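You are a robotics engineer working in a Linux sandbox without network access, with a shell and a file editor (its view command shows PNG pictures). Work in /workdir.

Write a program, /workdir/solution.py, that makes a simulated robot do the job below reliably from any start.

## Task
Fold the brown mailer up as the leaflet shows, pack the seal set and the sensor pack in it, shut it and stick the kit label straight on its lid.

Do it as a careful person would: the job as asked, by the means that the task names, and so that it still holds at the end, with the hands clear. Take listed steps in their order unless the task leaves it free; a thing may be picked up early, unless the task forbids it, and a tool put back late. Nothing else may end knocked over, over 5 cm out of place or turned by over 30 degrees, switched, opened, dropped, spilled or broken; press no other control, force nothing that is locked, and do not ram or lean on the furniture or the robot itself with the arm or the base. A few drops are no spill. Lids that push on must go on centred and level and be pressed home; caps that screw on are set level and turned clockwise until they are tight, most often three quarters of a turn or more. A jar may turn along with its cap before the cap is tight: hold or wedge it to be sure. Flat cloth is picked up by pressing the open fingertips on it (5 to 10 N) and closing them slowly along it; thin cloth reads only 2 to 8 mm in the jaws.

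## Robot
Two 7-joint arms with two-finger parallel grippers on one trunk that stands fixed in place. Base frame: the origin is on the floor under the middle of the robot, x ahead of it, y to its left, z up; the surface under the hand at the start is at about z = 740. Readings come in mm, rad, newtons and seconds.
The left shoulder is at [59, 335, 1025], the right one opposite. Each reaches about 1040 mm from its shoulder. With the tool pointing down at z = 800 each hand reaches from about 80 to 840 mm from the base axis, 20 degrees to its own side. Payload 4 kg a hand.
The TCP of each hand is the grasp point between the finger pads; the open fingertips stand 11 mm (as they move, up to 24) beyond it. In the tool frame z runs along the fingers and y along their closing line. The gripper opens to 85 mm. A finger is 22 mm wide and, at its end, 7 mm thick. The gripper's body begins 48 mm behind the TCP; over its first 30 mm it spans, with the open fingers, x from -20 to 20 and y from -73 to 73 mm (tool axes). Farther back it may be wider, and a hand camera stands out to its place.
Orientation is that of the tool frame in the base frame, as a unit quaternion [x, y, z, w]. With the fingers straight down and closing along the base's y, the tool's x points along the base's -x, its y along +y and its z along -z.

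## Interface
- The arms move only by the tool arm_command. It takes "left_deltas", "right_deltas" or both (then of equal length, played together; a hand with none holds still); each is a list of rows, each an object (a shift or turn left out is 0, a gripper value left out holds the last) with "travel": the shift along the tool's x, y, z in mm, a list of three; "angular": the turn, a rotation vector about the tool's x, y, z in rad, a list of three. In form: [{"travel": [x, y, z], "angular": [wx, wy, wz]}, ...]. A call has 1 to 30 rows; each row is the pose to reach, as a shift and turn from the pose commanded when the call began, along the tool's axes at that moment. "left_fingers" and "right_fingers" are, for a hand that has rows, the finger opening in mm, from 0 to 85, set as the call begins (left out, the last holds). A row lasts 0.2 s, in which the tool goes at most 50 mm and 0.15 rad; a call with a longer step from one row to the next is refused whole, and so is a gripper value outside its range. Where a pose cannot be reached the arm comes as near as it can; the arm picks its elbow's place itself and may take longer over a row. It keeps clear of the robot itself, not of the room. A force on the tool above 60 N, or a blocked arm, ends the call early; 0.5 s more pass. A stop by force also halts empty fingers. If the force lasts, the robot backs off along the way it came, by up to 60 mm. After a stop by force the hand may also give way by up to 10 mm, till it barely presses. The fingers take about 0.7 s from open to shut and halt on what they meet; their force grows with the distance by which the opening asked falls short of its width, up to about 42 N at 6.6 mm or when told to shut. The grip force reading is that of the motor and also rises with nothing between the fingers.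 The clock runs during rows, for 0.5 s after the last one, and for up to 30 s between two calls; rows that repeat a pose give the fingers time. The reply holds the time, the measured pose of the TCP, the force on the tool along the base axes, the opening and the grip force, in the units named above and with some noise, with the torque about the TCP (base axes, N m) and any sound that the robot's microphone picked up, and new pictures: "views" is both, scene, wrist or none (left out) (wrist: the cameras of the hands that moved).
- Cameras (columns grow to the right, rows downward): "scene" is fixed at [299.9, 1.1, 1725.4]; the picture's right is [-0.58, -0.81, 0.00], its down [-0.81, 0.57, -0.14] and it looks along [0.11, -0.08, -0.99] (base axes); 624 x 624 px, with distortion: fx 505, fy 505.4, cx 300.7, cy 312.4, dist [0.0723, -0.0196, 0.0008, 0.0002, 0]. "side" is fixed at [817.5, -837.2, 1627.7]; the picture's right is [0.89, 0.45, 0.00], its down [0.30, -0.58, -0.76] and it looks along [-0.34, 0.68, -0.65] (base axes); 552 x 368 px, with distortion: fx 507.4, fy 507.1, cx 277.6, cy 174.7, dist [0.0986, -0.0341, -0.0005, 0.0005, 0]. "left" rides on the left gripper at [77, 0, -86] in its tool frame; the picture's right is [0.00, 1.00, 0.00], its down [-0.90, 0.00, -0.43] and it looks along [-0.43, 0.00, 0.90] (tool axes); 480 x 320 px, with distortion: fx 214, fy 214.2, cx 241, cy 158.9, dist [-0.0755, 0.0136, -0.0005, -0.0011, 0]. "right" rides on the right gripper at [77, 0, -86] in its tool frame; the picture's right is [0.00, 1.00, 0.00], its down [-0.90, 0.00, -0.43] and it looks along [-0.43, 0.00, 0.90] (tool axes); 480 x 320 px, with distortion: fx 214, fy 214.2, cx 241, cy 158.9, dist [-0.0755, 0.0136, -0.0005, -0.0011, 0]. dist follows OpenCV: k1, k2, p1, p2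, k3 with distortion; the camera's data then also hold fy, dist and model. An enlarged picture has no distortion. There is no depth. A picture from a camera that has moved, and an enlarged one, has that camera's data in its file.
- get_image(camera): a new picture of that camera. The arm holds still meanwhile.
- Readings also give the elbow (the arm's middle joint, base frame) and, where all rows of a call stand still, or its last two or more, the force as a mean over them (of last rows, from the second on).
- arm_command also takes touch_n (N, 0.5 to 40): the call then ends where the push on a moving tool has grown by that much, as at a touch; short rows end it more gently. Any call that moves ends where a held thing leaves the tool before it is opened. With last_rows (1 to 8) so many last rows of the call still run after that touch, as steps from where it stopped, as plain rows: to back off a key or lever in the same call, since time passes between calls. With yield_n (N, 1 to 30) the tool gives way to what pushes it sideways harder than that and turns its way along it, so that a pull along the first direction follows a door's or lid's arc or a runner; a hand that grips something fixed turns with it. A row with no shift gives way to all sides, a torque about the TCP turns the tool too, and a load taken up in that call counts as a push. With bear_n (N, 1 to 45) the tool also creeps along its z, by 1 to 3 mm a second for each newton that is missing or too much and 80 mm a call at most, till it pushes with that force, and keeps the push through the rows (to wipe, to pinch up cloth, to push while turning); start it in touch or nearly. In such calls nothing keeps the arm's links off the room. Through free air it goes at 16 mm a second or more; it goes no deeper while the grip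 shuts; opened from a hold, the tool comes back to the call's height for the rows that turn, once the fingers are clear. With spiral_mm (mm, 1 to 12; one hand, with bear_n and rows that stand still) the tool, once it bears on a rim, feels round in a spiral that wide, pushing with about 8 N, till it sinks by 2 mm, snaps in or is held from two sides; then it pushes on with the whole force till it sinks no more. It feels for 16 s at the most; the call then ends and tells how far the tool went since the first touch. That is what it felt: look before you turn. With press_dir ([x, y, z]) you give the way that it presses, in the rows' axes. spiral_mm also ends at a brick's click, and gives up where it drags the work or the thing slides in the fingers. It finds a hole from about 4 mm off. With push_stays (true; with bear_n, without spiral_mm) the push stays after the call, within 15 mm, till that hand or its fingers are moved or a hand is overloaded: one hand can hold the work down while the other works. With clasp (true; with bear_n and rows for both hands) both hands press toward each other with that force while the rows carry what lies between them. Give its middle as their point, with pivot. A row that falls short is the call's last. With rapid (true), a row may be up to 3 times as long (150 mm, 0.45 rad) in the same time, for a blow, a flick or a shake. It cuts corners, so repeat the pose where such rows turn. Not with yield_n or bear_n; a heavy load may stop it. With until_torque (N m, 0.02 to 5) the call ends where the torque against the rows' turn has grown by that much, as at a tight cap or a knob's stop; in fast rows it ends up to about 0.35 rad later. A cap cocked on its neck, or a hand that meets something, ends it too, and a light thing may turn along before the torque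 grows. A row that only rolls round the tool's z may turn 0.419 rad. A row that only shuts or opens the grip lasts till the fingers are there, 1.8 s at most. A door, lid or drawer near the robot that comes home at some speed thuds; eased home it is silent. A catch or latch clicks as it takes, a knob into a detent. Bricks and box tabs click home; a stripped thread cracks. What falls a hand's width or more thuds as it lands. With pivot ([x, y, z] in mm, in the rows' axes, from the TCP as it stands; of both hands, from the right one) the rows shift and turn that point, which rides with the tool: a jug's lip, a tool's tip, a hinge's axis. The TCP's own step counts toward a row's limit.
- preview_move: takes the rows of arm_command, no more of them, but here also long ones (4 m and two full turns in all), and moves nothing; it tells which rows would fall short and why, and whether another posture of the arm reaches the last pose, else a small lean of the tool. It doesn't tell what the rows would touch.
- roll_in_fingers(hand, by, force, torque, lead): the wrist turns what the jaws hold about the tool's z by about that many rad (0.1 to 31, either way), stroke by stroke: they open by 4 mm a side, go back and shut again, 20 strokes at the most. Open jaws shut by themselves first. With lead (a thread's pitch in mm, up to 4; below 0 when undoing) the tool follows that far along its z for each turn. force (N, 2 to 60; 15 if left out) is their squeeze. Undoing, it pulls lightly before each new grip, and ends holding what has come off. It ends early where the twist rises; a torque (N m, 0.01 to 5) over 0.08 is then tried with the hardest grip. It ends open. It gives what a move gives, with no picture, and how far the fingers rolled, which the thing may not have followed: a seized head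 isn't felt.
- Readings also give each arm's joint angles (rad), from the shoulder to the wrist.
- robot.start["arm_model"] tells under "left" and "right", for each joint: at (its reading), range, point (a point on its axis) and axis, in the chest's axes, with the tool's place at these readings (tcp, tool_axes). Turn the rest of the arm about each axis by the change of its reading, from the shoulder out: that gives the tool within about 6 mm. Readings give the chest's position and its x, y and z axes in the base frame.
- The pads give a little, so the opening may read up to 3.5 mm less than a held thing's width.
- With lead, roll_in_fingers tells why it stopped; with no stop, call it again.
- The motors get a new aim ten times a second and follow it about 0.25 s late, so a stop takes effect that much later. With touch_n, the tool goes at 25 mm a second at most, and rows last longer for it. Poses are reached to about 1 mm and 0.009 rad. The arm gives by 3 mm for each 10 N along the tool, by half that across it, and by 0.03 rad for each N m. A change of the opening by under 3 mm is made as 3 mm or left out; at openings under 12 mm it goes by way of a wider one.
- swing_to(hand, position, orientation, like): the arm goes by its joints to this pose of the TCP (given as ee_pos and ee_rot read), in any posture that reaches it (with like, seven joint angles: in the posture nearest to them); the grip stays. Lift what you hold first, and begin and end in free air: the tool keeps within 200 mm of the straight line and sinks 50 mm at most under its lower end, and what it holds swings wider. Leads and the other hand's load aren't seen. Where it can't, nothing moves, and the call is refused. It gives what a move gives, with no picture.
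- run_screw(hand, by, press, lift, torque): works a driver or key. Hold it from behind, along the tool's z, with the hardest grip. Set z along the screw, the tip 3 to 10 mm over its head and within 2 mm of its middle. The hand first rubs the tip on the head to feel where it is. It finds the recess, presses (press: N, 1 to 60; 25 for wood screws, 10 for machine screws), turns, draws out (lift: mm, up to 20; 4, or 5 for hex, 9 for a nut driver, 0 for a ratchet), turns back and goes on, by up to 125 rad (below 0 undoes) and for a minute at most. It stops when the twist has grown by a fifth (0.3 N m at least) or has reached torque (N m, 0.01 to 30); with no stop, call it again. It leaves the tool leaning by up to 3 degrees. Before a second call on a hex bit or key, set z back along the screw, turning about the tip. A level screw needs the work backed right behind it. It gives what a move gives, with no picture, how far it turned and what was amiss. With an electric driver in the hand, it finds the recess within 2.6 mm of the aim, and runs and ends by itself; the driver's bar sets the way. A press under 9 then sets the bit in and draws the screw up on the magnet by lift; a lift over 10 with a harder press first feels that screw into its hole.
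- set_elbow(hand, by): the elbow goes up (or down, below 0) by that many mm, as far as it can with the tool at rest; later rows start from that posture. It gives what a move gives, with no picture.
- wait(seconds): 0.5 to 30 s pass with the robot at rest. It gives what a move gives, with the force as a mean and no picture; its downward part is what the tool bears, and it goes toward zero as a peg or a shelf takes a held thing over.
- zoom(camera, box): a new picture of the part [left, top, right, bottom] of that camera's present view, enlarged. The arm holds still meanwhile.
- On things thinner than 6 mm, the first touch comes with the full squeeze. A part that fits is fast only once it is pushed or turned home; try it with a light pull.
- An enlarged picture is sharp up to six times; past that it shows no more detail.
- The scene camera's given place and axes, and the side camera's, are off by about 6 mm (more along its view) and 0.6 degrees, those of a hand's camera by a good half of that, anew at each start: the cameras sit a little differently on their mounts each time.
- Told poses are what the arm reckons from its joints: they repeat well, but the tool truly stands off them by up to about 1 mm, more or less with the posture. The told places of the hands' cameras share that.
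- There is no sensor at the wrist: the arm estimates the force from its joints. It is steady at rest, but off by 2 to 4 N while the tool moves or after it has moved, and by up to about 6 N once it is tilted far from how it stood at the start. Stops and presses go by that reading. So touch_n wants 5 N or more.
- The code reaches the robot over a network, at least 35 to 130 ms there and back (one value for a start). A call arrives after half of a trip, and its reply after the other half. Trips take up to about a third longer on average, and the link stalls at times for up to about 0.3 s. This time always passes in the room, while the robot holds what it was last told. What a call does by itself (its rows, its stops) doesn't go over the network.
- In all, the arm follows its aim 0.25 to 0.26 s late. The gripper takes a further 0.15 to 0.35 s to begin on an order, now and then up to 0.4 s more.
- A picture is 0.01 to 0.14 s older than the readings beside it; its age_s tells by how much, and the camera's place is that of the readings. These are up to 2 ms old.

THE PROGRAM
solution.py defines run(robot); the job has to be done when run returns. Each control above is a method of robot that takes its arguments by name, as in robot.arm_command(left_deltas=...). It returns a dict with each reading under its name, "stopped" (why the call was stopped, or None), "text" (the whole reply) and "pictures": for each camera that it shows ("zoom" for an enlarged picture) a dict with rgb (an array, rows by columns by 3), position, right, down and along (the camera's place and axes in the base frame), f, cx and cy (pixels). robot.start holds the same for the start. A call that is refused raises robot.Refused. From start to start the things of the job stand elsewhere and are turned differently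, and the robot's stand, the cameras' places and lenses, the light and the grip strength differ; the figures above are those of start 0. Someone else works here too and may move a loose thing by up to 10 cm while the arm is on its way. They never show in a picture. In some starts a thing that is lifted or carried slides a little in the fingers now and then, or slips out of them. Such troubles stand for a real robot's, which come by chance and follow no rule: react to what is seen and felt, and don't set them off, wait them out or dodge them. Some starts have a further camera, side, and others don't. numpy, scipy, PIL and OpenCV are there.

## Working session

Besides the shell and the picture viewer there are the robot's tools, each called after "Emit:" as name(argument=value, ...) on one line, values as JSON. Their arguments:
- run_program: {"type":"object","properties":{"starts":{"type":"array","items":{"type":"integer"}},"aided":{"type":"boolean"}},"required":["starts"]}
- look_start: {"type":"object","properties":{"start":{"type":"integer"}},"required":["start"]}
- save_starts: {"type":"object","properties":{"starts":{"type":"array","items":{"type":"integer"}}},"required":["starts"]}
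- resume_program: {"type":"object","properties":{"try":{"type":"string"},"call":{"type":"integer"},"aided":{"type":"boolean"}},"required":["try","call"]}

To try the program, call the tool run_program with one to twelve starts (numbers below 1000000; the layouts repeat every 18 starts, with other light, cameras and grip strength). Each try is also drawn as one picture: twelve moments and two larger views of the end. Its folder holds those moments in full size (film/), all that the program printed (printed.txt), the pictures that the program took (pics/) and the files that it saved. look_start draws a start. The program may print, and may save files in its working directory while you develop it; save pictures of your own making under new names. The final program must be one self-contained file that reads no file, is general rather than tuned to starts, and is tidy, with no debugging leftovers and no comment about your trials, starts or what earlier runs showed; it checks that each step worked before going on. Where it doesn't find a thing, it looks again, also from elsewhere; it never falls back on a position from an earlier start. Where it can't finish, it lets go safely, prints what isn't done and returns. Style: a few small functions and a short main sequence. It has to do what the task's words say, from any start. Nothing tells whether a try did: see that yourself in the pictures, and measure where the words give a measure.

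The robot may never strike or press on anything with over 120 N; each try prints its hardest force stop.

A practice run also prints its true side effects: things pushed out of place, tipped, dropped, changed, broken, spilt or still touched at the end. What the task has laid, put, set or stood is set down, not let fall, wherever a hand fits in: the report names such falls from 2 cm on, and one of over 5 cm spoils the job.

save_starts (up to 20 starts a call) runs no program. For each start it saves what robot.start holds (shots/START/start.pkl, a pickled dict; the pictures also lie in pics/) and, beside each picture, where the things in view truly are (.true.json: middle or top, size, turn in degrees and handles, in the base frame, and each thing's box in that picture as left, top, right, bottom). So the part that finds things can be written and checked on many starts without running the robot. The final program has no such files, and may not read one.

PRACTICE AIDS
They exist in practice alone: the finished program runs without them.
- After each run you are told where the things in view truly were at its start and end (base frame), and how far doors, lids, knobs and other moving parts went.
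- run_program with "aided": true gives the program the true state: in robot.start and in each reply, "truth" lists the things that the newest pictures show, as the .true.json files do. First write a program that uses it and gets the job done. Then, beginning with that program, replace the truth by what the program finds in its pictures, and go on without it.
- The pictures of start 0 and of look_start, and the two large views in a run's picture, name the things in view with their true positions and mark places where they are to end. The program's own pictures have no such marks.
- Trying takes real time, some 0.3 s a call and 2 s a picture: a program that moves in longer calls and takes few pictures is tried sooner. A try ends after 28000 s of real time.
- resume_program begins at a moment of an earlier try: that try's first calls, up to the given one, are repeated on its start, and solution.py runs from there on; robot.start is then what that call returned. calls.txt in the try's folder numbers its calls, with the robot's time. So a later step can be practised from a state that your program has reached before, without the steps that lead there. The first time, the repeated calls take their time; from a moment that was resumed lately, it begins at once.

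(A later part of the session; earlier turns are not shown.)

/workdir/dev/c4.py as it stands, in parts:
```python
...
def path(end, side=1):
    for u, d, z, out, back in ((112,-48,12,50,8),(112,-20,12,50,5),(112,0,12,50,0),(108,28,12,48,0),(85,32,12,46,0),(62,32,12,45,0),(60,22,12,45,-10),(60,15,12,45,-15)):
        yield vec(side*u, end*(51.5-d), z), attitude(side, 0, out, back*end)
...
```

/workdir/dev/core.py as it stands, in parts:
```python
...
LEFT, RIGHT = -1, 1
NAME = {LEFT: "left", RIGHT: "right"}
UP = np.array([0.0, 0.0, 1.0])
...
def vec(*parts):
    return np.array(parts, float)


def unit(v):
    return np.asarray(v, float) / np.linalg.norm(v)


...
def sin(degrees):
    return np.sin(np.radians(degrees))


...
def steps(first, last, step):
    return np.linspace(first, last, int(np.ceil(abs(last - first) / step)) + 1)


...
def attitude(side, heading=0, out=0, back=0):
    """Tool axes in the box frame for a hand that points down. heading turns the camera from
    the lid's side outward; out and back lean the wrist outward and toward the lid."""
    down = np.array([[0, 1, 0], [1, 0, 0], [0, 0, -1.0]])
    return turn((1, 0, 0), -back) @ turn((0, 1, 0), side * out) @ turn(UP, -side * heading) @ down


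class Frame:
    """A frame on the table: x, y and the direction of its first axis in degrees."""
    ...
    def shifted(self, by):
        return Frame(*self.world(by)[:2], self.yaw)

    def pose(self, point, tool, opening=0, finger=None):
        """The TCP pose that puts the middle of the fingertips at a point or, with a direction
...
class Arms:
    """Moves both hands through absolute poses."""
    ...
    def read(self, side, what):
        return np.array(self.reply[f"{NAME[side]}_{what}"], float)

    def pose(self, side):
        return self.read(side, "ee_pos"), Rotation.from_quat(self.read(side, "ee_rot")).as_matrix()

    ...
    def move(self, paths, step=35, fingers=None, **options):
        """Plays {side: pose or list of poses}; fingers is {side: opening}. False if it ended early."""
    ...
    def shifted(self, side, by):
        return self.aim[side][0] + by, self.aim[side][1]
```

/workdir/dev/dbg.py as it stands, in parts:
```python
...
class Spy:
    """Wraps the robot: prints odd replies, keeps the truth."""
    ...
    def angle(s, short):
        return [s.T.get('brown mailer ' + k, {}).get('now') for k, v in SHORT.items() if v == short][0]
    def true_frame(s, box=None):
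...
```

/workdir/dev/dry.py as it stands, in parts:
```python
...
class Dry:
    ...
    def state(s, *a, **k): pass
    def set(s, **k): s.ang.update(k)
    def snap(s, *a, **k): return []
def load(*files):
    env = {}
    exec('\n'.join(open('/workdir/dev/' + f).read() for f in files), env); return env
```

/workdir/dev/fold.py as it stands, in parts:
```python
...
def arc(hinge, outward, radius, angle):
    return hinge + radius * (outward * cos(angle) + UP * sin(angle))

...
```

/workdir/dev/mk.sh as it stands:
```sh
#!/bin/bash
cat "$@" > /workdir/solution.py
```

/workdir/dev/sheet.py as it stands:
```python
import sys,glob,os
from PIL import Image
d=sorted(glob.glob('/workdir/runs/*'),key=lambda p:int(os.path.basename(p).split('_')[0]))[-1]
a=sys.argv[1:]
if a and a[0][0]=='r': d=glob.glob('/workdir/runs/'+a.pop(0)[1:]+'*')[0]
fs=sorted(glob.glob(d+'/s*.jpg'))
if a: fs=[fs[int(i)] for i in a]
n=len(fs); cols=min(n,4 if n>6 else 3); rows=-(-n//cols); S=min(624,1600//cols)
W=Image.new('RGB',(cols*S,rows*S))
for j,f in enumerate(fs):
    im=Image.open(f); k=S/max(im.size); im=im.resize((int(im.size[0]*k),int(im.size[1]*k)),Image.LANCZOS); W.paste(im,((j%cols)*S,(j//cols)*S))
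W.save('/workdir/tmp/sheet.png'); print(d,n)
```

View /workdir/tmp/steps.png

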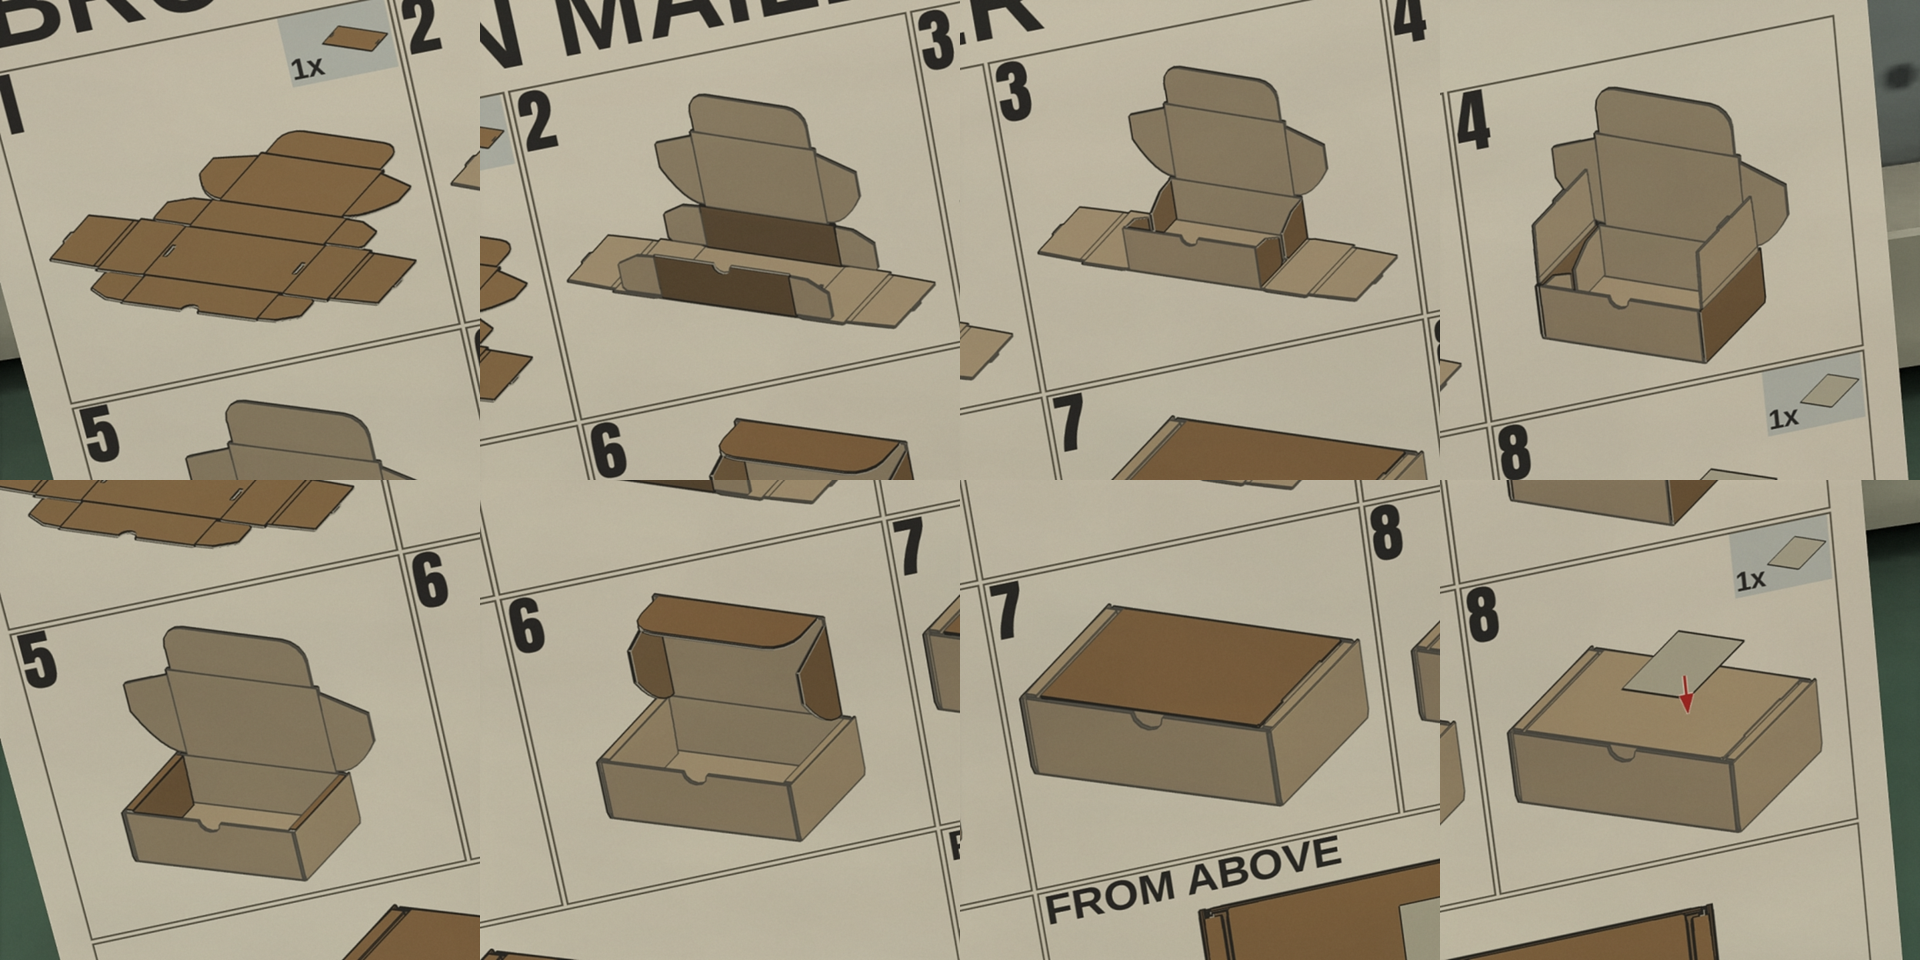

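```bash
cd /workdir; python3 - <<'E'
import pickle
s=pickle.load(open('shots/15/start.pkl','rb'))
print(s['arm_model']['left'])
print(s['chest position'] if 'chest position' in s else s.keys())
E
grep -h "^ear\|^grip\|^hold" runs/018*/printed.txt runs/026*/printed.txt runs/025*/printed.txt runs/028*/printed.txt | head -20; tail -5 runs/027*/calls.txt | cut -c1-200; cat runs/029*/printed.txt | cut -c1-250
```

```text
{'at': [-0.07156, 0.21782, -0.55641, 1.5317, 0.11606, 1.42279, 2.64993], 'range': [[-3.05433, 3.05433], [-2.19911, 2.19911], [-3.05433, 3.05433], [0.03491, 2.53073], [-3.05433, 3.05433], [-2.04204, 2.04204], [-3.05433, 3.05433]], 'point': [[60.0, 330.0, -128.4], [59.6, 335.4, 0.0], [104.5, 345.0, 205.4], [147.0, 342.6, 411.5], [325.9, 239.7, 382.0], [418.3, 190.2, 366.6], [418.6, 189.9, 199.2]], 'axis': [[0.0, 0.0, -1.0], [-0.0716, 0.9974, 0.0], [0.2155, 0.0155, 0.9764], [0.4536, 0.8839, -0.1141], [0.8725, -0.4665, -0.1452], [0.4716, 0.8818, 0.0004], [0.0022, -0.0007, -1.0]], 'slides': [False, False, False, False, False, False, False], 'tcp': [418.9, 189.8, 57.1], 'tool_axes': [[-1.0, -0.0006, -0.0022], [-0.0006, 1.0, -0.0007], [0.0022, -0.0007, -1.0]]}
[0.0, -0.2, 1024.7]
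ear #16 t=129 L[-165.3   -0.     5.1] F[-1.6 -4.  30. ] w79 j7=-0.8 R[60.8 38.4 13.4] F[-1.   0.5  1.1] w0 j7=1.0
ear #22 t=138 L[-165.3   -0.6    5. ] F[-1.1 -4.3 29.9] w79 j7=-0.8 R[ 60.7 -37.4  13.9] F[-3.8  4.2  1.2] w0 j7=0.5
ear #34 t=158 L[-60.2 -37.9  14.1] F[-0.1  0.6 -0.1] w0 j7=0.7 R[172.5  -0.1   4.2] F[ 1.  -1.7 30.4] w79 j7=-1.3
ear #40 t=167 L[-59.7  37.7  13.9] F[-0.5 -4.3 -0.8] w0 j7=1.2 R[172.6  -0.8   4.4] F[ 0.6 -1.4 30.2] w79 j7=-1.3
grip #6 t=262 L[-34.4 -51.4  29.3] F[-1.6  0.4 -0.5] w3 j7=-1.0 R[200.1 -19.3 160.6] F[0.  0.9 0.2] w0 j7=-0.7
grip #7 t=263 L[-34.  -50.7  29. ] F[-1.8 -1.6  8.3] w3 j7=-1.0 R[200.1 -19.4 160.6] F[-0.3  1.   0.2] w0 j7=-0.7
grip #57 t=327 L[ 0.3 -0.3  7.1] F[ 0.8 -0.6 -0.9] w49 j7=2.1 R[295.6 483.7 198.7] F[-0.8  1.5 -0.6] w0 j7=0.5
grip #66 t=351 L[-0.4  0.3  6.4] F[-0.3 -0.1  3.3] w39 j7=-1.4 R[ -29.1 -515.   198.7] F[ 1.6  0.1 -0.6] w0 j7=0.5
grip #5 t=373 L[-110.8   43.6  115.2] F[-0.4 -0.9 -0.7] w3 j7=1.1 R[110.7  44.  115.4] F[-0.3  0.1  1.2] w3 j7=1.4
260 374.3 s zoom
261 375.4 s arm_command
262 375.5 s zoom
263 376.7 s arm_command
264 376.7 s zoom
[ 0.8  0.8 -0.5  2.4  1.9  1.1 -3. ]
[ 1.5  0.7  0.5  2.4 -1.  -0.6 -0.2]
  [-1 open] base[0. 2. 1.] dyaw0 tilt0 lid=25 lbe=90 rbe=90 lO=90 lT=81 lI=98 rO=90 rT=78 rI=101 lW=84 rW=86
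  [-1 s80] base[  1. -19.   1.] dyaw0 tilt0 lid=12 lbe=90 rbe=90 lO=90 lT=81 lI=98 rO=90 rT=78 rI=101 lW=83 rW=85
  [0 s100] base[ -0. -40.   3.] dyaw0 tilt2 lid=8 lbe=90 rbe=90 lO=90 lT=81 lI=98 rO=90 rT=78 rI=101 lW=84 rW=84
   !#9 left hand out of reach, approached as far as the arm can: row 2 (row 2: joint 4 at its end (1 is at the shoulder); short by 26.0 mm and 0.0 rad) | right hand out of reach, approached as far as the arm can: row 2 (row 2: joint 4 at its end (1 i
  [1 out] base[ -0. -38.   1.] dyaw0 tilt0 lid=13 lbe=90 rbe=90 lO=90 lT=81 lI=98 rO=90 rT=78 rI=101 lW=45 rW=48
[ 0.7  0.7 -0.7  2.5  1.8  1.2 -3. ]
[ 1.1  0.6 -0.1  2.5 -1.2 -0.9  0.1]
# 10
  [1 free] base[  3. -36.   1.] dyaw2 tilt0 lbe=90 rbe=90 lO=90 lT=81 lI=98 rO=90 rT=78 rI=101 lW=45 rW=44
[-0.8  1.2 -1.8  1.9  0.9  1.3 -1.1]
[-0.9  0.7 -1.3  1.9 -2.7 -1.   2.5]
cam up every row is in reach
cam back every row is in reach
cam front left hand would fall short: row 1 (row 1: joint 4 at its end (1 is at the shoulder); short by 105.0 mm and 1.902 rad; another posture of the arm reaches the last pose)
```

```bash
cd /workdir/dev; cat > kin.py <<'E'
import pickle, numpy as np, sys
sys.path.insert(0,'/workdir/dev')
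from core import *
from scipy.optimize import least_squares
S=pickle.load(open('/workdir/shots/15/start.pkl','rb'))
CH=np.array([0,0,1025.])
def fk(side,q):
    m=S['arm_model'][NAME[side]]; R=np.eye(3); t=np.zeros(3); pts=[]
    for a,p,d in zip(m['axis'],m['point'],np.array(q)-m['at']):
        p=np.array(p); pts.append(R@p+t+CH); r=Rotation.from_rotvec(unit(a)*d).as_matrix()
        t=R@(p-r@p)+t; R=R@r
    return R@m['tcp']+t+CH, R@np.array(m['tool_axes']).T, pts
def ik(side,pose,q0=(0,0.4,0,1.7,0,1.1,0),w=(.3,.1,1,0,0,0,0)):
    q0=np.array(q0,float)
    def f(q):
        p,R,_=fk(side,q); return np.r_[p-pose[0],300*Rotation.from_matrix(R.T@pose[1]).as_rotvec(),np.array(w)*(q-q0)]
    r=least_squares(f,q0); return r.x, np.linalg.norm(r.fun[:6])
def follow(side,poses,q=(0,0.4,0,1.7,0,1.1,0)):
    for p in poses: q,e=ik(side,p,q,w=(1,1,1,1,1,1,1))
    return q,e
if __name__=='__main__':
    np.set_printoptions(precision=2,suppress=True)
    box=Frame(420,0,-90)
    for side in (LEFT,RIGHT):
        for h in (90,-90,0):
            for out in (30,45,60,75):
                ps=[box.pose(vec(side*55,41,118),attitude(side,h*k,out*k,-10*k)) for k in (0,.25,.5,.75,1)]
                print(side,h,out,*follow(side,ps),ik(side,ps[-1],follow(side,ps)[0]*[1,1,0,1,1,1,1])[0])
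E
python3 kin.py
```

```text
-1 90 30 [ 0.2   0.47 -0.12  2.07 -0.98  0.47 -0.96] 0.005687040581894346 [ 0.29  0.46 -0.01  2.07 -1.05  0.52 -0.91]
-1 90 45 [-0.15  0.62 -0.35  2.12 -1.31  0.58 -0.43] 0.006259078437551626 [ 0.09  0.58 -0.02  2.13 -1.41  0.77 -0.36]
-1 90 60 [-0.38  0.85 -0.48  2.1  -1.35  0.72 -0.15] 0.002260556343532069 [-0.06  0.77 -0.02  2.12 -1.48  1.04 -0.09]
-1 90 75 [-0.52  1.11 -0.56  2.02 -1.24  0.86 -0.05] 0.0021244054252364977 [-0.14  0.99 -0.02  2.03 -1.46  1.3   0.06]
-1 -90 30 [-0.33  0.66 -0.91  2.05  0.29  0.29  0.99] 0.004019970612104246 [ 0.27  0.47 -0.04  2.07 -1.03  0.51  2.22]
-1 -90 45 [-0.61  0.95 -1.12  2.11  0.38  0.19  1.14] 0.003561968406642922 [ 0.07  0.58 -0.05  2.13 -1.4   0.75  2.77]
-1 -90 60 [-0.78  1.31 -1.25  2.09  0.49  0.23  1.3 ] 0.004121671540378567 [-0.07  0.77 -0.05  2.12 -1.48  1.03  3.05]
-1 -90 75 [-0.89  1.69 -1.35  2.01  0.53  0.39  1.5 ] 0.005394314342878622 [-0.16  0.99 -0.05  2.03 -1.45  1.29  3.2 ]
-1 0 30 [-0.17  0.56 -0.64  2.06 -0.39  0.3   0.06] 0.005833768467155988 [ 0.27  0.47 -0.03  2.07 -1.04  0.51  0.65]
-1 0 45 [-0.55  0.86 -0.99  2.11 -0.38  0.19  0.31] 0.004611081515466006 [ 0.07  0.58 -0.04  2.13 -1.4   0.75  1.2 ]
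-1 0 60 [-0.74  1.19 -1.12  2.09 -0.31  0.21  0.5 ] 0.003266895239873366 [-0.07  0.77 -0.04  2.12 -1.48  1.03  1.48]
-1 0 75 [-0.84  1.5  -1.16  2.01 -0.23  0.35  0.64] 0.0028403075824898196 [-0.16  0.99 -0.04  2.03 -1.45  1.29  1.63]
1 90 30 [ 0.2   0.47 -0.12  2.07 -0.98  0.47 -0.96] 0.005692776029199041 [ 0.29  0.46 -0.01  2.07 -1.05  0.52 -0.91]
1 90 45 [-0.15  0.62 -0.35  2.12 -1.31  0.58 -0.43] 0.006264738937422601 [ 0.09  0.58 -0.02  2.13 -1.41  0.77 -0.36]
1 90 60 [-0.38  0.85 -0.48  2.1  -1.35  0.72 -0.15] 0.002262263914892858 [-0.06  0.77 -0.02  2.12 -1.48  1.04 -0.09]
1 90 75 [-0.52  1.11 -0.56  2.02 -1.24  0.86 -0.05] 0.0021248621945773546 [-0.14  0.99 -0.02  2.03 -1.46  1.3   0.06]
1 -90 30 [-0.33  0.66 -0.91  2.05  0.29  0.29  0.99] 0.004019250015142799 [ 0.27  0.47 -0.04  2.07 -1.03  0.51  2.22]
1 -90 45 [-0.61  0.95 -1.12  2.11  0.38  0.19  1.14] 0.0035618616724220585 [ 0.07  0.58 -0.05  2.13 -1.4   0.75  2.77]
1 -90 60 [-0.78  1.31 -1.25  2.09  0.49  0.23  1.3 ] 0.004121481614942459 [-0.07  0.77 -0.05  2.12 -1.48  1.03  3.05]
1 -90 75 [-0.89  1.69 -1.35  2.01  0.53  0.39  1.5 ] 0.005393695645025387 [-0.16  0.99 -0.05  2.03 -1.45  1.29  3.2 ]
1 0 30 [-0.17  0.56 -0.64  2.06 -0.39  0.3   0.06] 0.005830754547633926 [ 0.27  0.47 -0.03  2.07 -1.04  0.51  0.65]
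1 0 45 [-0.55  0.86 -0.99  2.11 -0.38  0.19  0.31] 0.004609584506864933 [ 0.07  0.58 -0.04  2.13 -1.4   0.75  1.2 ]
1 0 60 [-0.74  1.19 -1.12  2.09 -0.31  0.21  0.5 ] 0.0032661955979579192 [-0.07  0.77 -0.04  2.12 -1.48  1.03  1.48]
1 0 75 [-0.84  1.5  -1.16  2.01 -0.23  0.35  0.64] 0.0028399498629040594 [-0.16  0.99 -0.04  2.03 -1.45  1.29  1.63]
```

```bash
cd /workdir/dev; cp shut.py shut_old.py; cat > shut.py <<'E'

HINGE = vec(0, 51.5, 58.5)

def slope(angle):
    """Toward the front wall and up by an angle."""
    return arc(0, -V, 1, angle)

def corner(tool, toward):
    """From the middle of the shut fingertips to their corner that leads in a direction."""
    return tool @ (np.sign(toward @ tool) * (11, 7, 0))

def astride(box, side, u, s, n, opening, lid=85):
    """Jaws on either side of the raised lid; the front finger's tip is n ahead of it."""
    point = HINGE + side * u * U + s * slope(lid) + n * slope(lid - 90)
    return box.pose(point, attitude(side, 90, 58, lid - 90), opening, -V)

def pinch_wing(arms, box, side, g):
    at = lambda d, s, n: astride(box, side, 77 + d, s, n, 50)
    arms.move({side: [at(85, 100, 25), at(85, 90, -30), at(18, 58, -30)]}, fingers={side: 50})
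    arms.move({side: [at(18, 58, 10), at(14, 58, 22), at(0, 58, 28), at(-22, 58, 25)]}, step=10); g.state(arms, box, 'swept'); g.snap(box, 'swept', save=False)
    arms.move({side: [astride(box, side, 52, 57, 2, 3)] * 6}, fingers={side: 0.5}); g.state(arms, box, 'pinch'); g.snap(box, 'pinch', save=False)

def free_wing(arms, box, side, g):
    arms.move({side: [astride(box, side, 55, 60, 58, 70)] * 5}, fingers={side: 70})
    arms.move({side: [astride(box, side, 110, 95, 58, 70), astride(box, side, 160, 130, 58, 70)]}); g.snap(box, 'free', save=False)

def fold_lid(arms, box, g):
    arms.move({s: [box.pose(vec(s * 220, 0, 200), attitude(s, 45, 30)), astride(box, s, 160, 130, 30, 60)] for s in NAME}, fingers={LEFT: 60, RIGHT: 50})
    arms.move({LEFT: astride(box, LEFT, 42, 80, 30, 60)}, step=20)
    arms.move({LEFT: [astride(box, LEFT, 42, 80, 1.5, 3)] * 6}, fingers={LEFT: 0.5}); g.state(arms, box, 'hold'); g.snap(box, 'hold', save=False)
    pinch_wing(arms, box, RIGHT, g); g.set(rW=180)
    arms.move({LEFT: [arms.aim[LEFT]] * 3}, fingers={LEFT: 50})
    pinch_wing(arms, box, LEFT, g); g.set(lW=180)
    free_wing(arms, box, RIGHT, g); g.set(rW=90); print('#', g.calls)
    crease = HINGE + 99.7 * slope(85) + 25 * U
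    tool = attitude(RIGHT, 0, 45)
    at = lambda a, r=34: box.pose(crease + r * slope(85 - a) - corner(tool, slope(-5 - a)), tool)
    arms.move({RIGHT: [box.pose(vec(130, 60, 230), tool), box.pose(vec(100, 80, 215), tool), at(-25)]}, fingers={RIGHT: 0})
    arms.move({RIGHT: [at(a) for a in steps(-25, 120, 10)]}, step=12); g.state(arms, box, 'tuck'); g.snap(box, 'tuck', cam='side', size=150, at=(0, 20, 100))
    g.set(tuck=60)
    arms.move({RIGHT: [at(100), at(70, 40), at(45, 50), box.pose(vec(80, 60, 230), tool)]}); g.snap(box, 'free', save=False)
    free_wing(arms, box, LEFT, g); g.set(lW=90); g.snap(box, 'free', cam='side', size=150, at=(0, 20, 100)); print('#', g.calls)

def shut_lid(arms, box, g):
    def clamp(lean, behind=0):
        return box.pose(vec(5, 53.5 + behind, 45), attitude(RIGHT, 90, 15, lean), 60, V)
    tool = attitude(LEFT, 0, 40, -10)
    front = lambda gap, z=45: box.pose(vec(-12, -53 - gap, z) - corner(tool, V - UP), tool)
    def tuck(lid, bend, radius=30):
        point = HINGE - 15 * U + 99.7 * slope(lid) + radius * slope(lid - bend) + 1.4 * slope(lid - bend + 90)
        return box.pose(point - corner(tool, V - UP), tool)
    arms.move({LEFT: [box.pose(vec(-160, -70, 140), tool), front(30, 70), front(25)], RIGHT: [box.pose(vec(80, 120, 200), attitude(RIGHT, 45, 25, 20)), clamp(49, 80)]}, fingers={LEFT: 0, RIGHT: 60})
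    arms.move({LEFT: front(0), RIGHT: clamp(49, 50)}, step=10); g.snap(box, 'stop', save=False)
    arms.move({RIGHT: clamp(49)}, step=8); g.set(lid=52); g.state(arms, box, 'lower'); g.snap(box, 'lower', cam='side', size=120, at=(0, 0, 70))
    arms.move({LEFT: [front(45), front(48, 110), tuck(38, 35, 40)]})
    arms.move({LEFT: [tuck(38, a) for a in steps(50, 113, 8)]}, step=8); g.state(arms, box, 'bent'); g.snap(box, 'bent', cam='side', size=120, at=(0, 0, 70)); print('#', g.calls)
    for lean, lid, bend in ((42, 30, 113), (36, 23, 107), (31, 18, 100)):
        arms.move({RIGHT: [clamp(lean)] * 2, LEFT: tuck(lid, bend, min(30, lid * 1.1 + 5))}, step=5); g.state(arms, box, f'in {lid}'); g.snap(box, 'in', cam='side', size=120, at=(0, 0, 70), save=lid == 18)
    arms.move({LEFT: [front(0, 58), front(0, 50)]}, step=5); g.snap(box, 'wall', save=False)
    arms.move({RIGHT: [clamp(a) for a in steps(31, 12, 3)]}, step=5); g.state(arms, box, 'shut'); g.snap(box, 'shut', cam='side', size=120, at=(0, 0, 70))
    arms.move({LEFT: [front(20, 50), box.pose(vec(-160, -70, 140), tool)], RIGHT: [clamp(20, 4), arms.shifted(RIGHT, 100 * UP)]}); g.snap(box, 'free', cam='side', size=120, at=(0, 0, 70))
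E
cat > m11.py <<'E'

def run(robot):
    g = Spy(robot); arms = Arms(g); box = g.true_frame(Frame(418, 9, -92)); print(box.x, box.y, box.yaw)
    fold_lid(arms, box, g)
    box = g.true_frame(box)
    shut_lid(arms, box, g)
E
cat > /tmp/t.py <<'E'
import sys; sys.path.insert(0,'/workdir/dev')
from dry import *
E=load('core.py','fold.py','shut.py'); globals().update({k:v for k,v in E.items() if not k.startswith('__')})
box=Frame(418,9,-92)
ang=dict(F=90,B=90,lid=5,lO=90,lT=81,lI=98,lfe=90,rfe=90,lbe=90,rbe=90,rO=90,rT=80,rI=100)
d=Dry(box,{LEFT:box.pose(vec(-220,10,170),attitude(LEFT,0,0,-28)),RIGHT:box.pose(vec(260,-20,200),attitude(RIGHT,0,20),22)},ang,skip=('rfe','rbe','lfe','lbe','base'))
a=Arms(d); fold_lid(a,box,d); shut_lid(a,box,d)
E
time python3 /tmp/t.py
```

```text
#3 L[-42, 45, 138]w0 (6): l.lid=-1(pad@0) l.tuck=-1(pad@0) l.lW=-1(pad@0) 
#5 R[55, 46, 116]w50 (11): r.rW=-4(finger@1) 
#6 R[52, 46, 115]w0 (6): r.lid=-2(pad@0) r.tuck=5(inner@0) r.rW=-2(pad@0) 
#9 L[-55, 46, 116]w50 (11): l.lW=-4(finger@1) 
#10 L[-52, 46, 115]w0 (6): l.lid=-2(pad@0) l.tuck=5(inner@0) l.lW=-2(pad@0) 
# 0
#13 R[30, 65, 185]w0 (17): r.tuck=6(inner@16) 
#14 R[20, 4, 143]w0 (18): r.tuck=-5(pad@6) 
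#15 R[80, 60, 230]w0 (6): r.tuck=-7(follower@0) 
# 0
#18 L[-7, -90, 48]w0 R[5, 114, 68]w60 (19):  REACH l259..l254
#19 L[-7, -65, 48]w0 R[5, 84, 68]w60 (3): l.F=1(pad@2) l.tuck=8(camera@2) l.lW=6(camera@2) r.lid=8(pad@2) REACH l262..r721
#20 R[5, 34, 68]w60 (7): r.lid=-7(inner@6) r.tuck=-4(coupler@6) r.B=0(pad@6) 
#21 L[-10, -79, 126]w0 (6): l.tuck=-7(inner@0) REACH l256..l262
#22 L[-10, -48, 94]w0 (10): l.tuck=-5(pad@6) l.lid=4(inner@9) 
# 0
#23 L[-10, -52, 81]w0 R[5, 31, 65]w60 (3): l.lid=6(inner@0) l.tuck=-7(follower@2) r.B=0(pad@0) r.lid=-4(pad@0) 
#24 L[-10, -56, 70]w0 R[5, 29, 63]w60 (3): l.tuck=-7(inner@2) r.B=0(pad@0) r.lid=-4(finger@0) l.F=8(pad@2) 
#25 L[-10, -60, 67]w0 R[5, 28, 60]w60 (2): l.F=5(pad@0) l.tuck=-7(inner@0) r.B=0(pad@0) r.lid=-4(pad@0) 
#26 L[-7, -65, 53]w0 (4): l.F=0(pad@1) l.tuck=-7(inner@0) 
#27 R[5, 24, 51]w60 (8): r.B=0(pad@0) r.lid=-7(follower@7) r.tuck=-0(coupler@7) 
#28 L[-160, -70, 140]w0 R[5, 24, 151]w60 (7): l.tuck=-7(inner@0) r.B=2(pad@0) r.lid=-5(pad@1) r.tuck=7(coupler@0) REACH l259..l263
real	0m1.789s
user	0m1.713s
sys	0m0.091s
```

```bash
cd /workdir/dev; cat > /tmp/c.py <<'E'
import sys; sys.path.insert(0,'/workdir/dev')
from core import *
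for lean in (50,45,40,35,30,25,20,15,12,10):
    t=attitude(RIGHT,90,20,lean); y=t[:,1]*np.sign(t[:,1]@vec(0,-1,0)); P=vec(5,53.5,51)
    th=[]
    for k in (-11,11):
        for e in (60,67):
            c=P+e*y+k*t[:,0]; r=np.hypot(c[2]-58.5,51.5-c[1]); th.append(np.degrees(np.arctan2(c[2]-58.5,51.5-c[1])-np.arcsin(1.4/r)))
    rear=[(P+k*t[:,0])[1:].round(1) for k in (-11,11)]
    print(lean,round(min(th),1),round(r),rear)
E
python3 /tmp/c.py
```

```text
50 40.9 60 [array([56.4, 53.4]), array([50.6, 48.6])]
45 35.3 61 [array([56.2, 53.7]), array([50.8, 48.3])]
40 29.8 61 [array([55.9, 53.9]), array([51.1, 48.1])]
35 24.3 62 [array([55.7, 54.1]), array([51.3, 47.9])]
30 18.9 62 [array([55.4, 54.3]), array([51.6, 47.7])]
25 13.6 63 [array([55.1, 54.4]), array([51.9, 47.6])]
20 8.2 63 [array([54.8, 54.5]), array([52.2, 47.5])]
15 3.0 64 [array([54.5, 54.6]), array([52.5, 47.4])]
12 -0.1 64 [array([54.3, 54.7]), array([52.7, 47.3])]
10 -2.2 65 [array([54.2, 54.7]), array([52.8, 47.3])]
```

```bash
cd /workdir/dev; python3 - <<'E'
s=open('shut.py').read()
i=s.index('def shut_lid')
s=s[:i]+'''def shut_lid(arms, box, g):
    def clamp(lid, behind=0, above=0):
        lean = 12.3 + 0.93 * lid
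        return box.pose(vec(5, 53 + 3.8 * sin(lean) + behind, 51 + above), attitude(RIGHT, 90, 20, lean), 60, V)
    tool = attitude(LEFT, 0, 40, -10)
    front = lambda gap, z=45: box.pose(vec(-12, -53 - gap, z) - corner(tool, V - UP), tool)
    def tuck(lid, bend, radius=30):
        point = HINGE - 15 * U + 99.7 * slope(lid) + radius * slope(lid - bend) + 1.4 * slope(lid - bend + 90)
        return box.pose(point - corner(tool, V - UP), tool)
    arms.move({LEFT: [box.pose(vec(-160, -60, 140), tool), front(25, 80), front(20)], RIGHT: [box.pose(vec(170, 110, 170), attitude(RIGHT, 90, 25, 15)), clamp(20, 75, 60), clamp(25, 70)]}, fingers={LEFT: 0, RIGHT: 60})
    arms.move({LEFT: front(0), RIGHT: clamp(32, 45)}, step=10); g.snap(box, 'stop', save=False); g.set(lid=52)
    arms.move({RIGHT: clamp(38)}, step=8); g.state(arms, box, 'lower'); g.snap(box, 'lower', cam='side', size=120, at=(0, 0, 70))
    arms.move({LEFT: [front(42), front(42, 110), tuck(38, 35, 40)]}); g.set(tuck=113)
    arms.move({LEFT: [tuck(38, a) for a in steps(50, 113, 8)]}, step=8); g.state(arms, box, 'bent'); g.snap(box, 'bent', cam='side', size=120, at=(0, 0, 70)); print('#', g.calls)
    for lid, bend in ((30, 113), (23, 107), (18, 100)):
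        g.set(lid=90 - lid, tuck=bend)
        arms.move({RIGHT: [clamp(lid)] * 2, LEFT: tuck(lid, bend, min(30, lid * 1.1 + 5))}, step=5); g.state(arms, box, f'in {lid}'); g.snap(box, 'in', cam='side', size=120, at=(0, 0, 70), save=lid == 18)
    arms.move({LEFT: [front(0, 60), front(0, 50)]}, step=5); g.snap(box, 'wall', save=False); g.set(lid=90, tuck=90)
    arms.move({RIGHT: [clamp(a) for a in steps(18, 0, 3)]}, step=5); g.state(arms, box, 'shut'); g.snap(box, 'shut', cam='side', size=120, at=(0, 0, 70))
    arms.move({LEFT: [front(20, 50), box.pose(vec(-160, -70, 140), tool)], RIGHT: [clamp(5, 6), clamp(5, 20, 100)]}); g.snap(box, 'free', cam='side', size=120, at=(0, 0, 70))
'''
s=s.replace("""g.state(arms, box, 'hold'); g.snap(box, 'hold', save=False)
""","""g.state(arms, box, 'hold'); g.snap(box, 'hold', save=False)
    box = Frame(435, 0, -90)
    arms.move({LEFT: astride(box, LEFT, 42, 80, 1.5, 3)}, step=8); g.snap(box, 'slid', save=False)
""").replace("""size=150, at=(0, 20, 100)); print('#', g.calls)

def shut""","""size=150, at=(0, 20, 100)); print('#', g.calls)
    return box

def shut""")
open('shut.py','w').write(s)
E
sed -i 's/    fold_lid(arms, box, g)/    box = fold_lid(arms, box, g)/' m11.py
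sed -i 's/a=Arms(d); fold_lid(a,box,d); shut_lid(a,box,d)/box=d.box=Frame(435,0,-90); a=Arms(d); fold_lid(a,box,d); shut_lid(a,box,d)/' /tmp/t.py; python3 /tmp/t.py | tail -12; ./mk.sh core.py dbg.py fold.py shut.py m11.py; sed -n 245,251p ../runs/027*/calls.txt
```

```text
# 0
#20 L[-7, -65, 48]w0 R[5, 78, 71]w60 (3): l.F=1(pad@1) l.tuck=8(camera@1) l.lW=6(camera@1) r.lid=-1(pad@2) 
#21 R[5, 36, 73]w60 (6): r.B=1(pad@5) r.lid=2(pad@5) 
#22 L[-10, -79, 126]w0 (5): l.tuck=-7(inner@0) REACH l253..l264
#23 L[-10, -48, 94]w0 (10): l.lid=4(inner@9) l.tuck=1(pad@9) 
# 0
#24 L[-10, -52, 81]w0 R[5, 33, 70]w60 (3): l.lid=0(inner@2) l.tuck=-1(pad@0) r.B=1(pad@0) r.lid=1(pad@0) 
#25 L[-10, -56, 70]w0 R[5, 30, 68]w60 (3): l.lid=-0(inner@2) l.tuck=-2(pad@0) r.B=1(pad@0) r.lid=1(pad@0) l.F=8(pad@2) 
#26 L[-10, -60, 67]w0 R[5, 29, 66]w60 (2): l.F=5(pad@0) l.lid=2(inner@0) l.tuck=0(pad@0) r.B=1(pad@0) r.lid=1(pad@0) 
#27 L[-7, -65, 53]w0 (4): l.F=0(pad@2) l.lid=2(inner@0) l.tuck=2(pad@0) 
#28 R[5, 24, 57]w60 (7): r.B=1(pad@6) r.lid=1(pad@6) 
#29 L[-160, -70, 140]w0 R[5, 45, 160]w60 (7): r.B=6(pad@0) r.lid=5(pad@0) REACH l264..l265
245 357.2 s arm_command
246 358.7 s arm_command
247 360.3 s arm_command
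248 361.1 s arm_command
249 364.0 s arm_command
250 364.1 s get_image
251 364.1 s zoom
```

```bash
cd /workdir/dev; sed -i 's/tool = attitude(LEFT, 0, 40, -10)/tool = attitude(LEFT, 0, 22, -17)/; s/front(42), front(42, 110), tuck(38, 35, 40)/front(44), front(44, 105), tuck(38, 45, 44)/; s/steps(50, 113, 8)/steps(55, 113, 8)/' shut.py; python3 /tmp/t.py | tail -12; ./mk.sh core.py dbg.py fold.py shut.py m11.py
```

```text
# 0
#20 L[-6, -64, 44]w0 R[5, 78, 71]w60 (3): l.F=0(pad@1) l.tuck=6(camera@1) r.lid=-1(pad@2) 
#21 R[5, 36, 73]w60 (6): r.B=1(pad@5) r.lid=2(pad@5) 
#22 L[-9, -82, 115]w0 (5): l.tuck=-3(inner@0) 
#23 L[-9, -47, 91]w0 (10): l.tuck=1(pad@9) 
# 0
#24 L[-9, -51, 78]w0 R[5, 33, 70]w60 (3): l.lid=7(pad@0) l.tuck=-1(pad@0) r.B=1(pad@0) r.lid=1(pad@0) 
#25 L[-9, -56, 67]w0 R[5, 30, 68]w60 (3): l.lid=6(pad@0) l.tuck=-2(pad@0) r.B=1(pad@0) r.lid=1(pad@0) l.F=7(pad@2) 
#26 L[-9, -59, 64]w0 R[5, 29, 66]w60 (2): l.F=5(pad@0) l.tuck=0(pad@0) r.B=1(pad@0) r.lid=1(pad@0) 
#27 L[-6, -64, 49]w0 (4): l.F=1(pad@3) l.tuck=2(pad@0) 
#28 R[5, 24, 57]w60 (7): r.B=1(pad@6) r.lid=1(pad@6) 
#29 L[-160, -70, 140]w0 R[5, 45, 160]w60 (7): r.B=6(pad@0) r.lid=5(pad@0) REACH l263..l264
```

Emit:
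resume_program(try="027_start15", call=249, aided=true)

```text
start 15: the program ran to its end; ended at 432 s after 53 calls; force stops 0; side effects: none; picture: runs/030_start15/film.png
truly, at the start (base frame, mm): brown mailer middle [472.0, -23.0, 741.0], turned -107.0 degrees; seal set middle [433.0, 320.0, 748.0], turned -65.0 degrees; brown mailer inside top [476.0, -24.0, 743.0], turned -107.0 degrees; sensor pack middle [667.0, 178.0, 748.0], turned 58.0 degrees; kit label middle [580.0, -322.0, 815.0], turned -102.0 degrees; brown mailer right back ear middle [517.0, -148.0, 741.0], turned to 0.0 degrees (shut 90.0, open 0.0); brown mailer right lid wing middle [597.0, -161.0, 741.0], turned to 0.0 degrees (shut 90.0, open 0.0); brown mailer right outer wall middle [439.0, -135.0, 741.0], turned to -0.0 degrees (shut 90.0, open 0.0); brown mailer right wall top middle [430.0, -165.0, 741.0], turned to -0.0 degrees (shut 90.0, open 0.0); brown mailer right inner wall middle [421.0, -195.0, 741.0], turned to -0.0 degrees (shut 90.0, open 0.0); brown mailer back wall middle [549.0, -45.0, 741.0], turned to -0.0 degrees (shut 90.0, open 0.0); brown mailer lid middle [624.0, -68.0, 741.0], turned to -0.0 degrees (shut 90.0, open 0.0); brown mailer right front ear middle [367.0, -103.0, 741.0], turned to -0.0 degrees (shut 90.0, open 0.0); label dispenser middle [663.0, -340.0, 797.0], turned -102.0 degrees; brown mailer tuck flap middle [696.0, -89.0, 741.0], turned to -0.0 degrees (shut 90.0, open 0.0); brown mailer front wall middle [396.0, 0.0, 741.0], turned to 0.0 degrees (shut 90.0, open 0.0)
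truly, at the end (base frame, mm): brown mailer middle [366.0, 5.0, 741.0], turned -107.0 degrees; seal set middle [384.0, 50.0, 751.0], turned -26.0 degrees; brown mailer inside top [370.0, 4.0, 743.0], turned -107.0 degrees; sensor pack middle [358.0, -12.0, 751.0], turned -18.0 degrees; kit label middle [580.0, -322.0, 815.0], turned -102.0 degrees; brown mailer lid middle [402.0, -5.0, 847.0], turned to 13.9 degrees (shut 90.0, open 0.0); brown mailer tuck flap middle [367.0, 5.0, 903.0], turned to 55.0 degrees (shut 90.0, open 0.0); brown mailer left lid wing middle [404.0, 69.0, 842.0], turned to 103.1 degrees (shut 90.0, open 0.0); brown mailer left wall top middle [390.0, 87.0, 799.0], turned to 80.9 degrees (shut 90.0, open 0.0); brown mailer right lid wing middle [362.0, -69.0, 842.0], turned to 103.0 degrees (shut 90.0, open 0.0); brown mailer left outer wall middle [391.0, 90.0, 770.0], turned to 89.6 degrees (shut 90.0, open 0.0); brown mailer left inner wall middle [389.0, 83.0, 772.0], turned to 98.3 degrees (shut 90.0, open 0.0); brown mailer back wall middle [415.0, -9.0, 770.0], turned to 91.0 degrees (shut 90.0, open 0.0); brown mailer left back ear middle [418.0, 79.0, 768.0], turned to 89.5 degrees (shut 90.0, open 0.0); brown mailer right wall top middle [341.0, -76.0, 799.0], turned to 78.4 degrees (shut 90.0, open 0.0); brown mailer right back ear middle [368.0, -84.0, 768.0], turned to 89.5 degrees (shut 90.0, open 0.0)
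truly, parts that move: brown mailer right back ear turns from 90 (shut) to 0 (open) degrees: 0 at the start, 0 to 89.5 on the way, 89.5 at the end; brown mailer right lid wing turns from 90 (shut) to 0 (open) degrees: 0 at the start, -0.9 to 172 on the way, 103 at the end; brown mailer right outer wall turns from 90 (shut) to 0 (open) degrees: -0 at the start, -0 to 89.6 on the way, 89.6 at the end; brown mailer right wall top turns from 90 (shut) to 0 (open) degrees: -0 at the start, -0 to 78.6 on the way, 78.4 at the end; brown mailer right inner wall turns from 90 (shut) to 0 (open) degrees: -0 at the start, -0 to 100.7 on the way, 100.7 at the end; brown mailer back wall turns from 90 (shut) to 0 (open) degrees: -0 at the start, -0 to 91.3 on the way, 91 at the end; brown mailer lid turns from 90 (shut) to 0 (open) degrees: -0 at the start, -0 to 14.9 on the way, 13.9 at the end; brown mailer right front ear turns from 90 (shut) to 0 (open) degrees: -0 at the start, -0 to -0 on the way, -0 at the end
pinch] base[0. 1. 2.] dyaw-1 tilt0 lid=5 lbe=89 rbe=90 lT=81 lI=98 rO=90 rT=79 rI=101 lW=172 rW=172
  [-1 free] base[ 2. -0.  4.] dyaw1 tilt2 F=91 B=90 lid=6 lbe=90 lO=90 lT=81 lI=98 rT=79 lW=172 rW=103
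# 22
tuck #24 t=403 L[-51.9  46.9 114.4] F[-1.3 -2.   1.4] w7 j7=-0.3 R[ 19.9   4.1 145.7] F[0.3 2.3 5.3] w0 j7=0.9
  [0 tuck] base[ 1. -0.  5.] dyaw0 tilt4 B=90 lid=9 tuck=112 lbe=89 lO=90 lT=81 lI=98 rT=78 rI=101 lW=172 rW=103
  [0 free] base[2. 1. 4.] dyaw1 tilt2 F=91 B=90 lid=7 tuck=56 lbe=89 lO=90 lT=81 lI=98 rT=78 lW=172 rW=103
  [0 free] base[10. -9.  1.] dyaw0 tilt0 lid=9 tuck=56 lbe=90 rbe=90 lO=90 lT=81 lI=98 rT=78 rI=101 lW=104 rW=103
  [1 free] base[10. -9.  1.] dyaw0 tilt0 lid=9 tuck=56 lbe=90 rbe=90 lO=90 lT=81 lI=98 rT=78 rI=101 lW=104 rW=103
# 32
  [1 stop] base[0.  1.3 2. ] dyaw-0 tilt0 F=91 B=90 lid=9 tuck=55 rbe=90 lO=90 lT=81 lI=98 rT=78 lW=103 rW=103
lower #37 t=418 L[ -8.  -66.5  45.2] F[-2.4 -8.7  0.9] w0 j7=1.5 R[ 7.4 40.4 76.1] F[3.  9.9 3.7] w62 j7=-1.7
  [2 lower] base[-1.  -5.7  2. ] dyaw-10 tilt0 F=91 B=91 lid=14 tuck=40 rbe=90 lT=81 lI=98 rT=78 rI=101 lW=103 rW=103
bent #40 t=422 L[ -9.5 -47.4  89.6] F[ 0.3 -2.3 -0.6] w0 j7=1.3 R[ 4.9 36.1 72.5] F[1.5 2.9 0.1] w60 j7=-1.7
  [3 bent] base[ -6.1 -27.7   1. ] dyaw-13 tilt0 F=91 B=91 lid=14 tuck=43 lbe=90 rbe=90 lT=81 lI=98 rT=78 lW=103 rW=103
# 41
in 30 #42 t=424 L[ -9.4 -51.6  76.4] F[-0.7 -0.8 -0.1] w0 j7=1.4 R[ 5.1 32.8 69.9] F[ 0.7  3.3 -0.4] w60 j7=-1.6
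  [3 in] base[ -8.2 -34.7   1. ] dyaw-14 tilt0 F=91 B=91 lid=14 tuck=43 lO=90 lT=81 lI=98 rT=78 rI=101 lW=103 rW=103
in 23 #44 t=425 L[ -9.7 -55.6  65.5] F[-0.8 -1.4 -0.5] w0 j7=1.5 R[ 5.4 30.8 67.1] F[ 0.   2.9 -0.5] w60 j7=-1.6
  [3 in] base[-10.2 -40.7   1. ] dyaw-16 tilt0 F=91 B=91 lid=14 tuck=43 lO=90 lT=81 lI=98 rT=78 rI=101 lW=103 rW=103
in 18 #46 t=426 L[ -9.4 -59.1  63.2] F[-0.6 -0.7  0.4] w0 j7=1.5 R[ 5.4 29.2 65.1] F[0.9 3.4 0.7] w60 j7=-1.5
  [4 in] base[-11.2 -44.6   1. ] dyaw-15 tilt0 F=91 B=91 lid=14 tuck=43 lO=90 lT=81 lI=98 rT=78 rI=101 lW=103 rW=103
  [4 wall] base[-11.2 -44.6   1. ] dyaw-15 tilt0 F=91 B=91 lid=15 tuck=50 lT=81 lI=98 rO=90 rT=78 rI=101 lW=103 rW=103
shut #50 t=429 L[ -7.  -64.4  48.6] F[-0.8 -2.1  0.2] w0 j7=1.6 R[ 5.6 25.3 56.9] F[1.2 3.3 1.6] w60 j7=-1.3
  [5 shut] base[-15.3 -59.6   1. ] dyaw-17 tilt0 F=91 B=91 lid=11 tuck=55 lT=81 lI=98 rO=90 rT=78 rI=101 lW=103 rW=103
  [6 free] base[-15.3 -59.6   1. ] dyaw-17 tilt0 B=91 lid=14 tuck=55 lbe=90 rbe=90 lO=90 lT=81 lI=98 rT=78 lW=103 rW=103
```

```bash
cd /workdir; cat runs/030*/printed.txt | head -24 | cut -c1-220; python3 dev/sheet.py
```

```text
417.66666666666663 9.333333333333332 -92.19117142225438
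hold #5 t=372 L[-42.9  44.6 137.8] F[ 0.2 -0.9  0.7] w3 j7=-0.3 R[158.4  40.7 187. ] F[0.2 1.6 0.1] w50 j7=-0.3
  [-1 hold] base[0.3 0.3 1. ] dyaw0 tilt0 F=91 B=90 lid=6 lbe=89 lO=90 lT=81 lI=98 rT=79
  [-1 slid] base[-0. -4.  4.] dyaw0 tilt3 F=91 B=90 lid=9 lbe=89 lO=90 lT=81 lI=98 rT=79
swept #10 t=378 L[-45.7  46.6 138. ] F[-2.7 -1.8 -1.4] w3 j7=-0.4 R[ 57.1  45.6 115.5] F[ 1.   2.4 -0.2] w52 j7=-0.3
  [-1 swept] base[-3.  2.  2.] dyaw0 tilt0 B=90 lid=6 lbe=89 rbe=90 lT=81 rO=90 rT=79 rI=100 rW=142
pinch #12 t=380 L[-43.4  45.8 137.8] F[-1.8 -0.5  1.2] w3 j7=-0.4 R[ 52.1  45.8 115.1] F[-0.7  1.3  2.1] w7 j7=-0.3
  [-1 pinch] base[0. 1. 1.] dyaw0 tilt0 B=90 lid=6 lbe=89 rbe=90 lT=81 rO=90 rT=79 rI=100 rW=172
swept #16 t=390 L[-55.3  46.9 115.7] F[-2.8 -2.6 -0.7] w50 j7=-0.3 R[ 53.8  46.9 115.2] F[1.7 3.4 3.5] w7 j7=-0.3
  [-1 swept] base[0. 2. 2.] dyaw-1 tilt0 lid=5 lbe=89 rbe=90 lO=90 lT=81 lI=98 rT=79 rI=101 lW=133 rW=172
pinch #18 t=392 L[-52.7  47.1 115. ] F[-4.  -0.8  1.8] w7 j7=-0.3 R[ 52.9  46.1 115.4] F[0.4 2.7 2.7] w7 j7=-0.3
  [-1 pinch] base[0. 1. 2.] dyaw-1 tilt0 lid=5 lbe=89 rbe=90 lT=81 lI=98 rO=90 rT=79 rI=101 lW=172 rW=172
  [-1 free] base[ 2. -0.  4.] dyaw1 tilt2 F=91 B=90 lid=6 lbe=90 lO=90 lT=81 lI=98 rT=79 lW=172 rW=103
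# 22
tuck #24 t=403 L[-51.9  46.9 114.4] F[-1.3 -2.   1.4] w7 j7=-0.3 R[ 19.9   4.1 145.7] F[0.3 2.3 5.3] w0 j7=0.9
  [0 tuck] base[ 1. -0.  5.] dyaw0 tilt4 B=90 lid=9 tuck=112 lbe=89 lO=90 lT=81 lI=98 rT=78 rI=101 lW=172 rW=103
  [0 free] base[2. 1. 4.] dyaw1 tilt2 F=91 B=90 lid=7 tuck=56 lbe=89 lO=90 lT=81 lI=98 rT=78 lW=172 rW=103
  [0 free] base[10. -9.  1.] dyaw0 tilt0 lid=9 tuck=56 lbe=90 rbe=90 lO=90 lT=81 lI=98 rT=78 rI=101 lW=104 rW=103
  [1 free] base[10. -9.  1.] dyaw0 tilt0 lid=9 tuck=56 lbe=90 rbe=90 lO=90 lT=81 lI=98 rT=78 rI=101 lW=104 rW=103
# 32
  [1 stop] base[0.  1.3 2. ] dyaw-0 tilt0 F=91 B=90 lid=9 tuck=55 rbe=90 lO=90 lT=81 lI=98 rT=78 lW=103 rW=103
lower #37 t=418 L[ -8.  -66.5  45.2] F[-2.4 -8.7  0.9] w0 j7=1.5 R[ 7.4 40.4 76.1] F[3.  9.9 3.7] w62 j7=-1.7
  [2 lower] base[-1.  -5.7  2. ] dyaw-10 tilt0 F=91 B=91 lid=14 tuck=40 rbe=90 lT=81 lI=98 rT=78 rI=101 lW=103 rW=103
bent #40 t=422 L[ -9.5 -47.4  89.6] F[ 0.3 -2.3 -0.6] w0 j7=1.3 R[ 4.9 36.1 72.5] F[1.5 2.9 0.1] w60 j7=-1.7
/workdir/runs/030_start15 7
```

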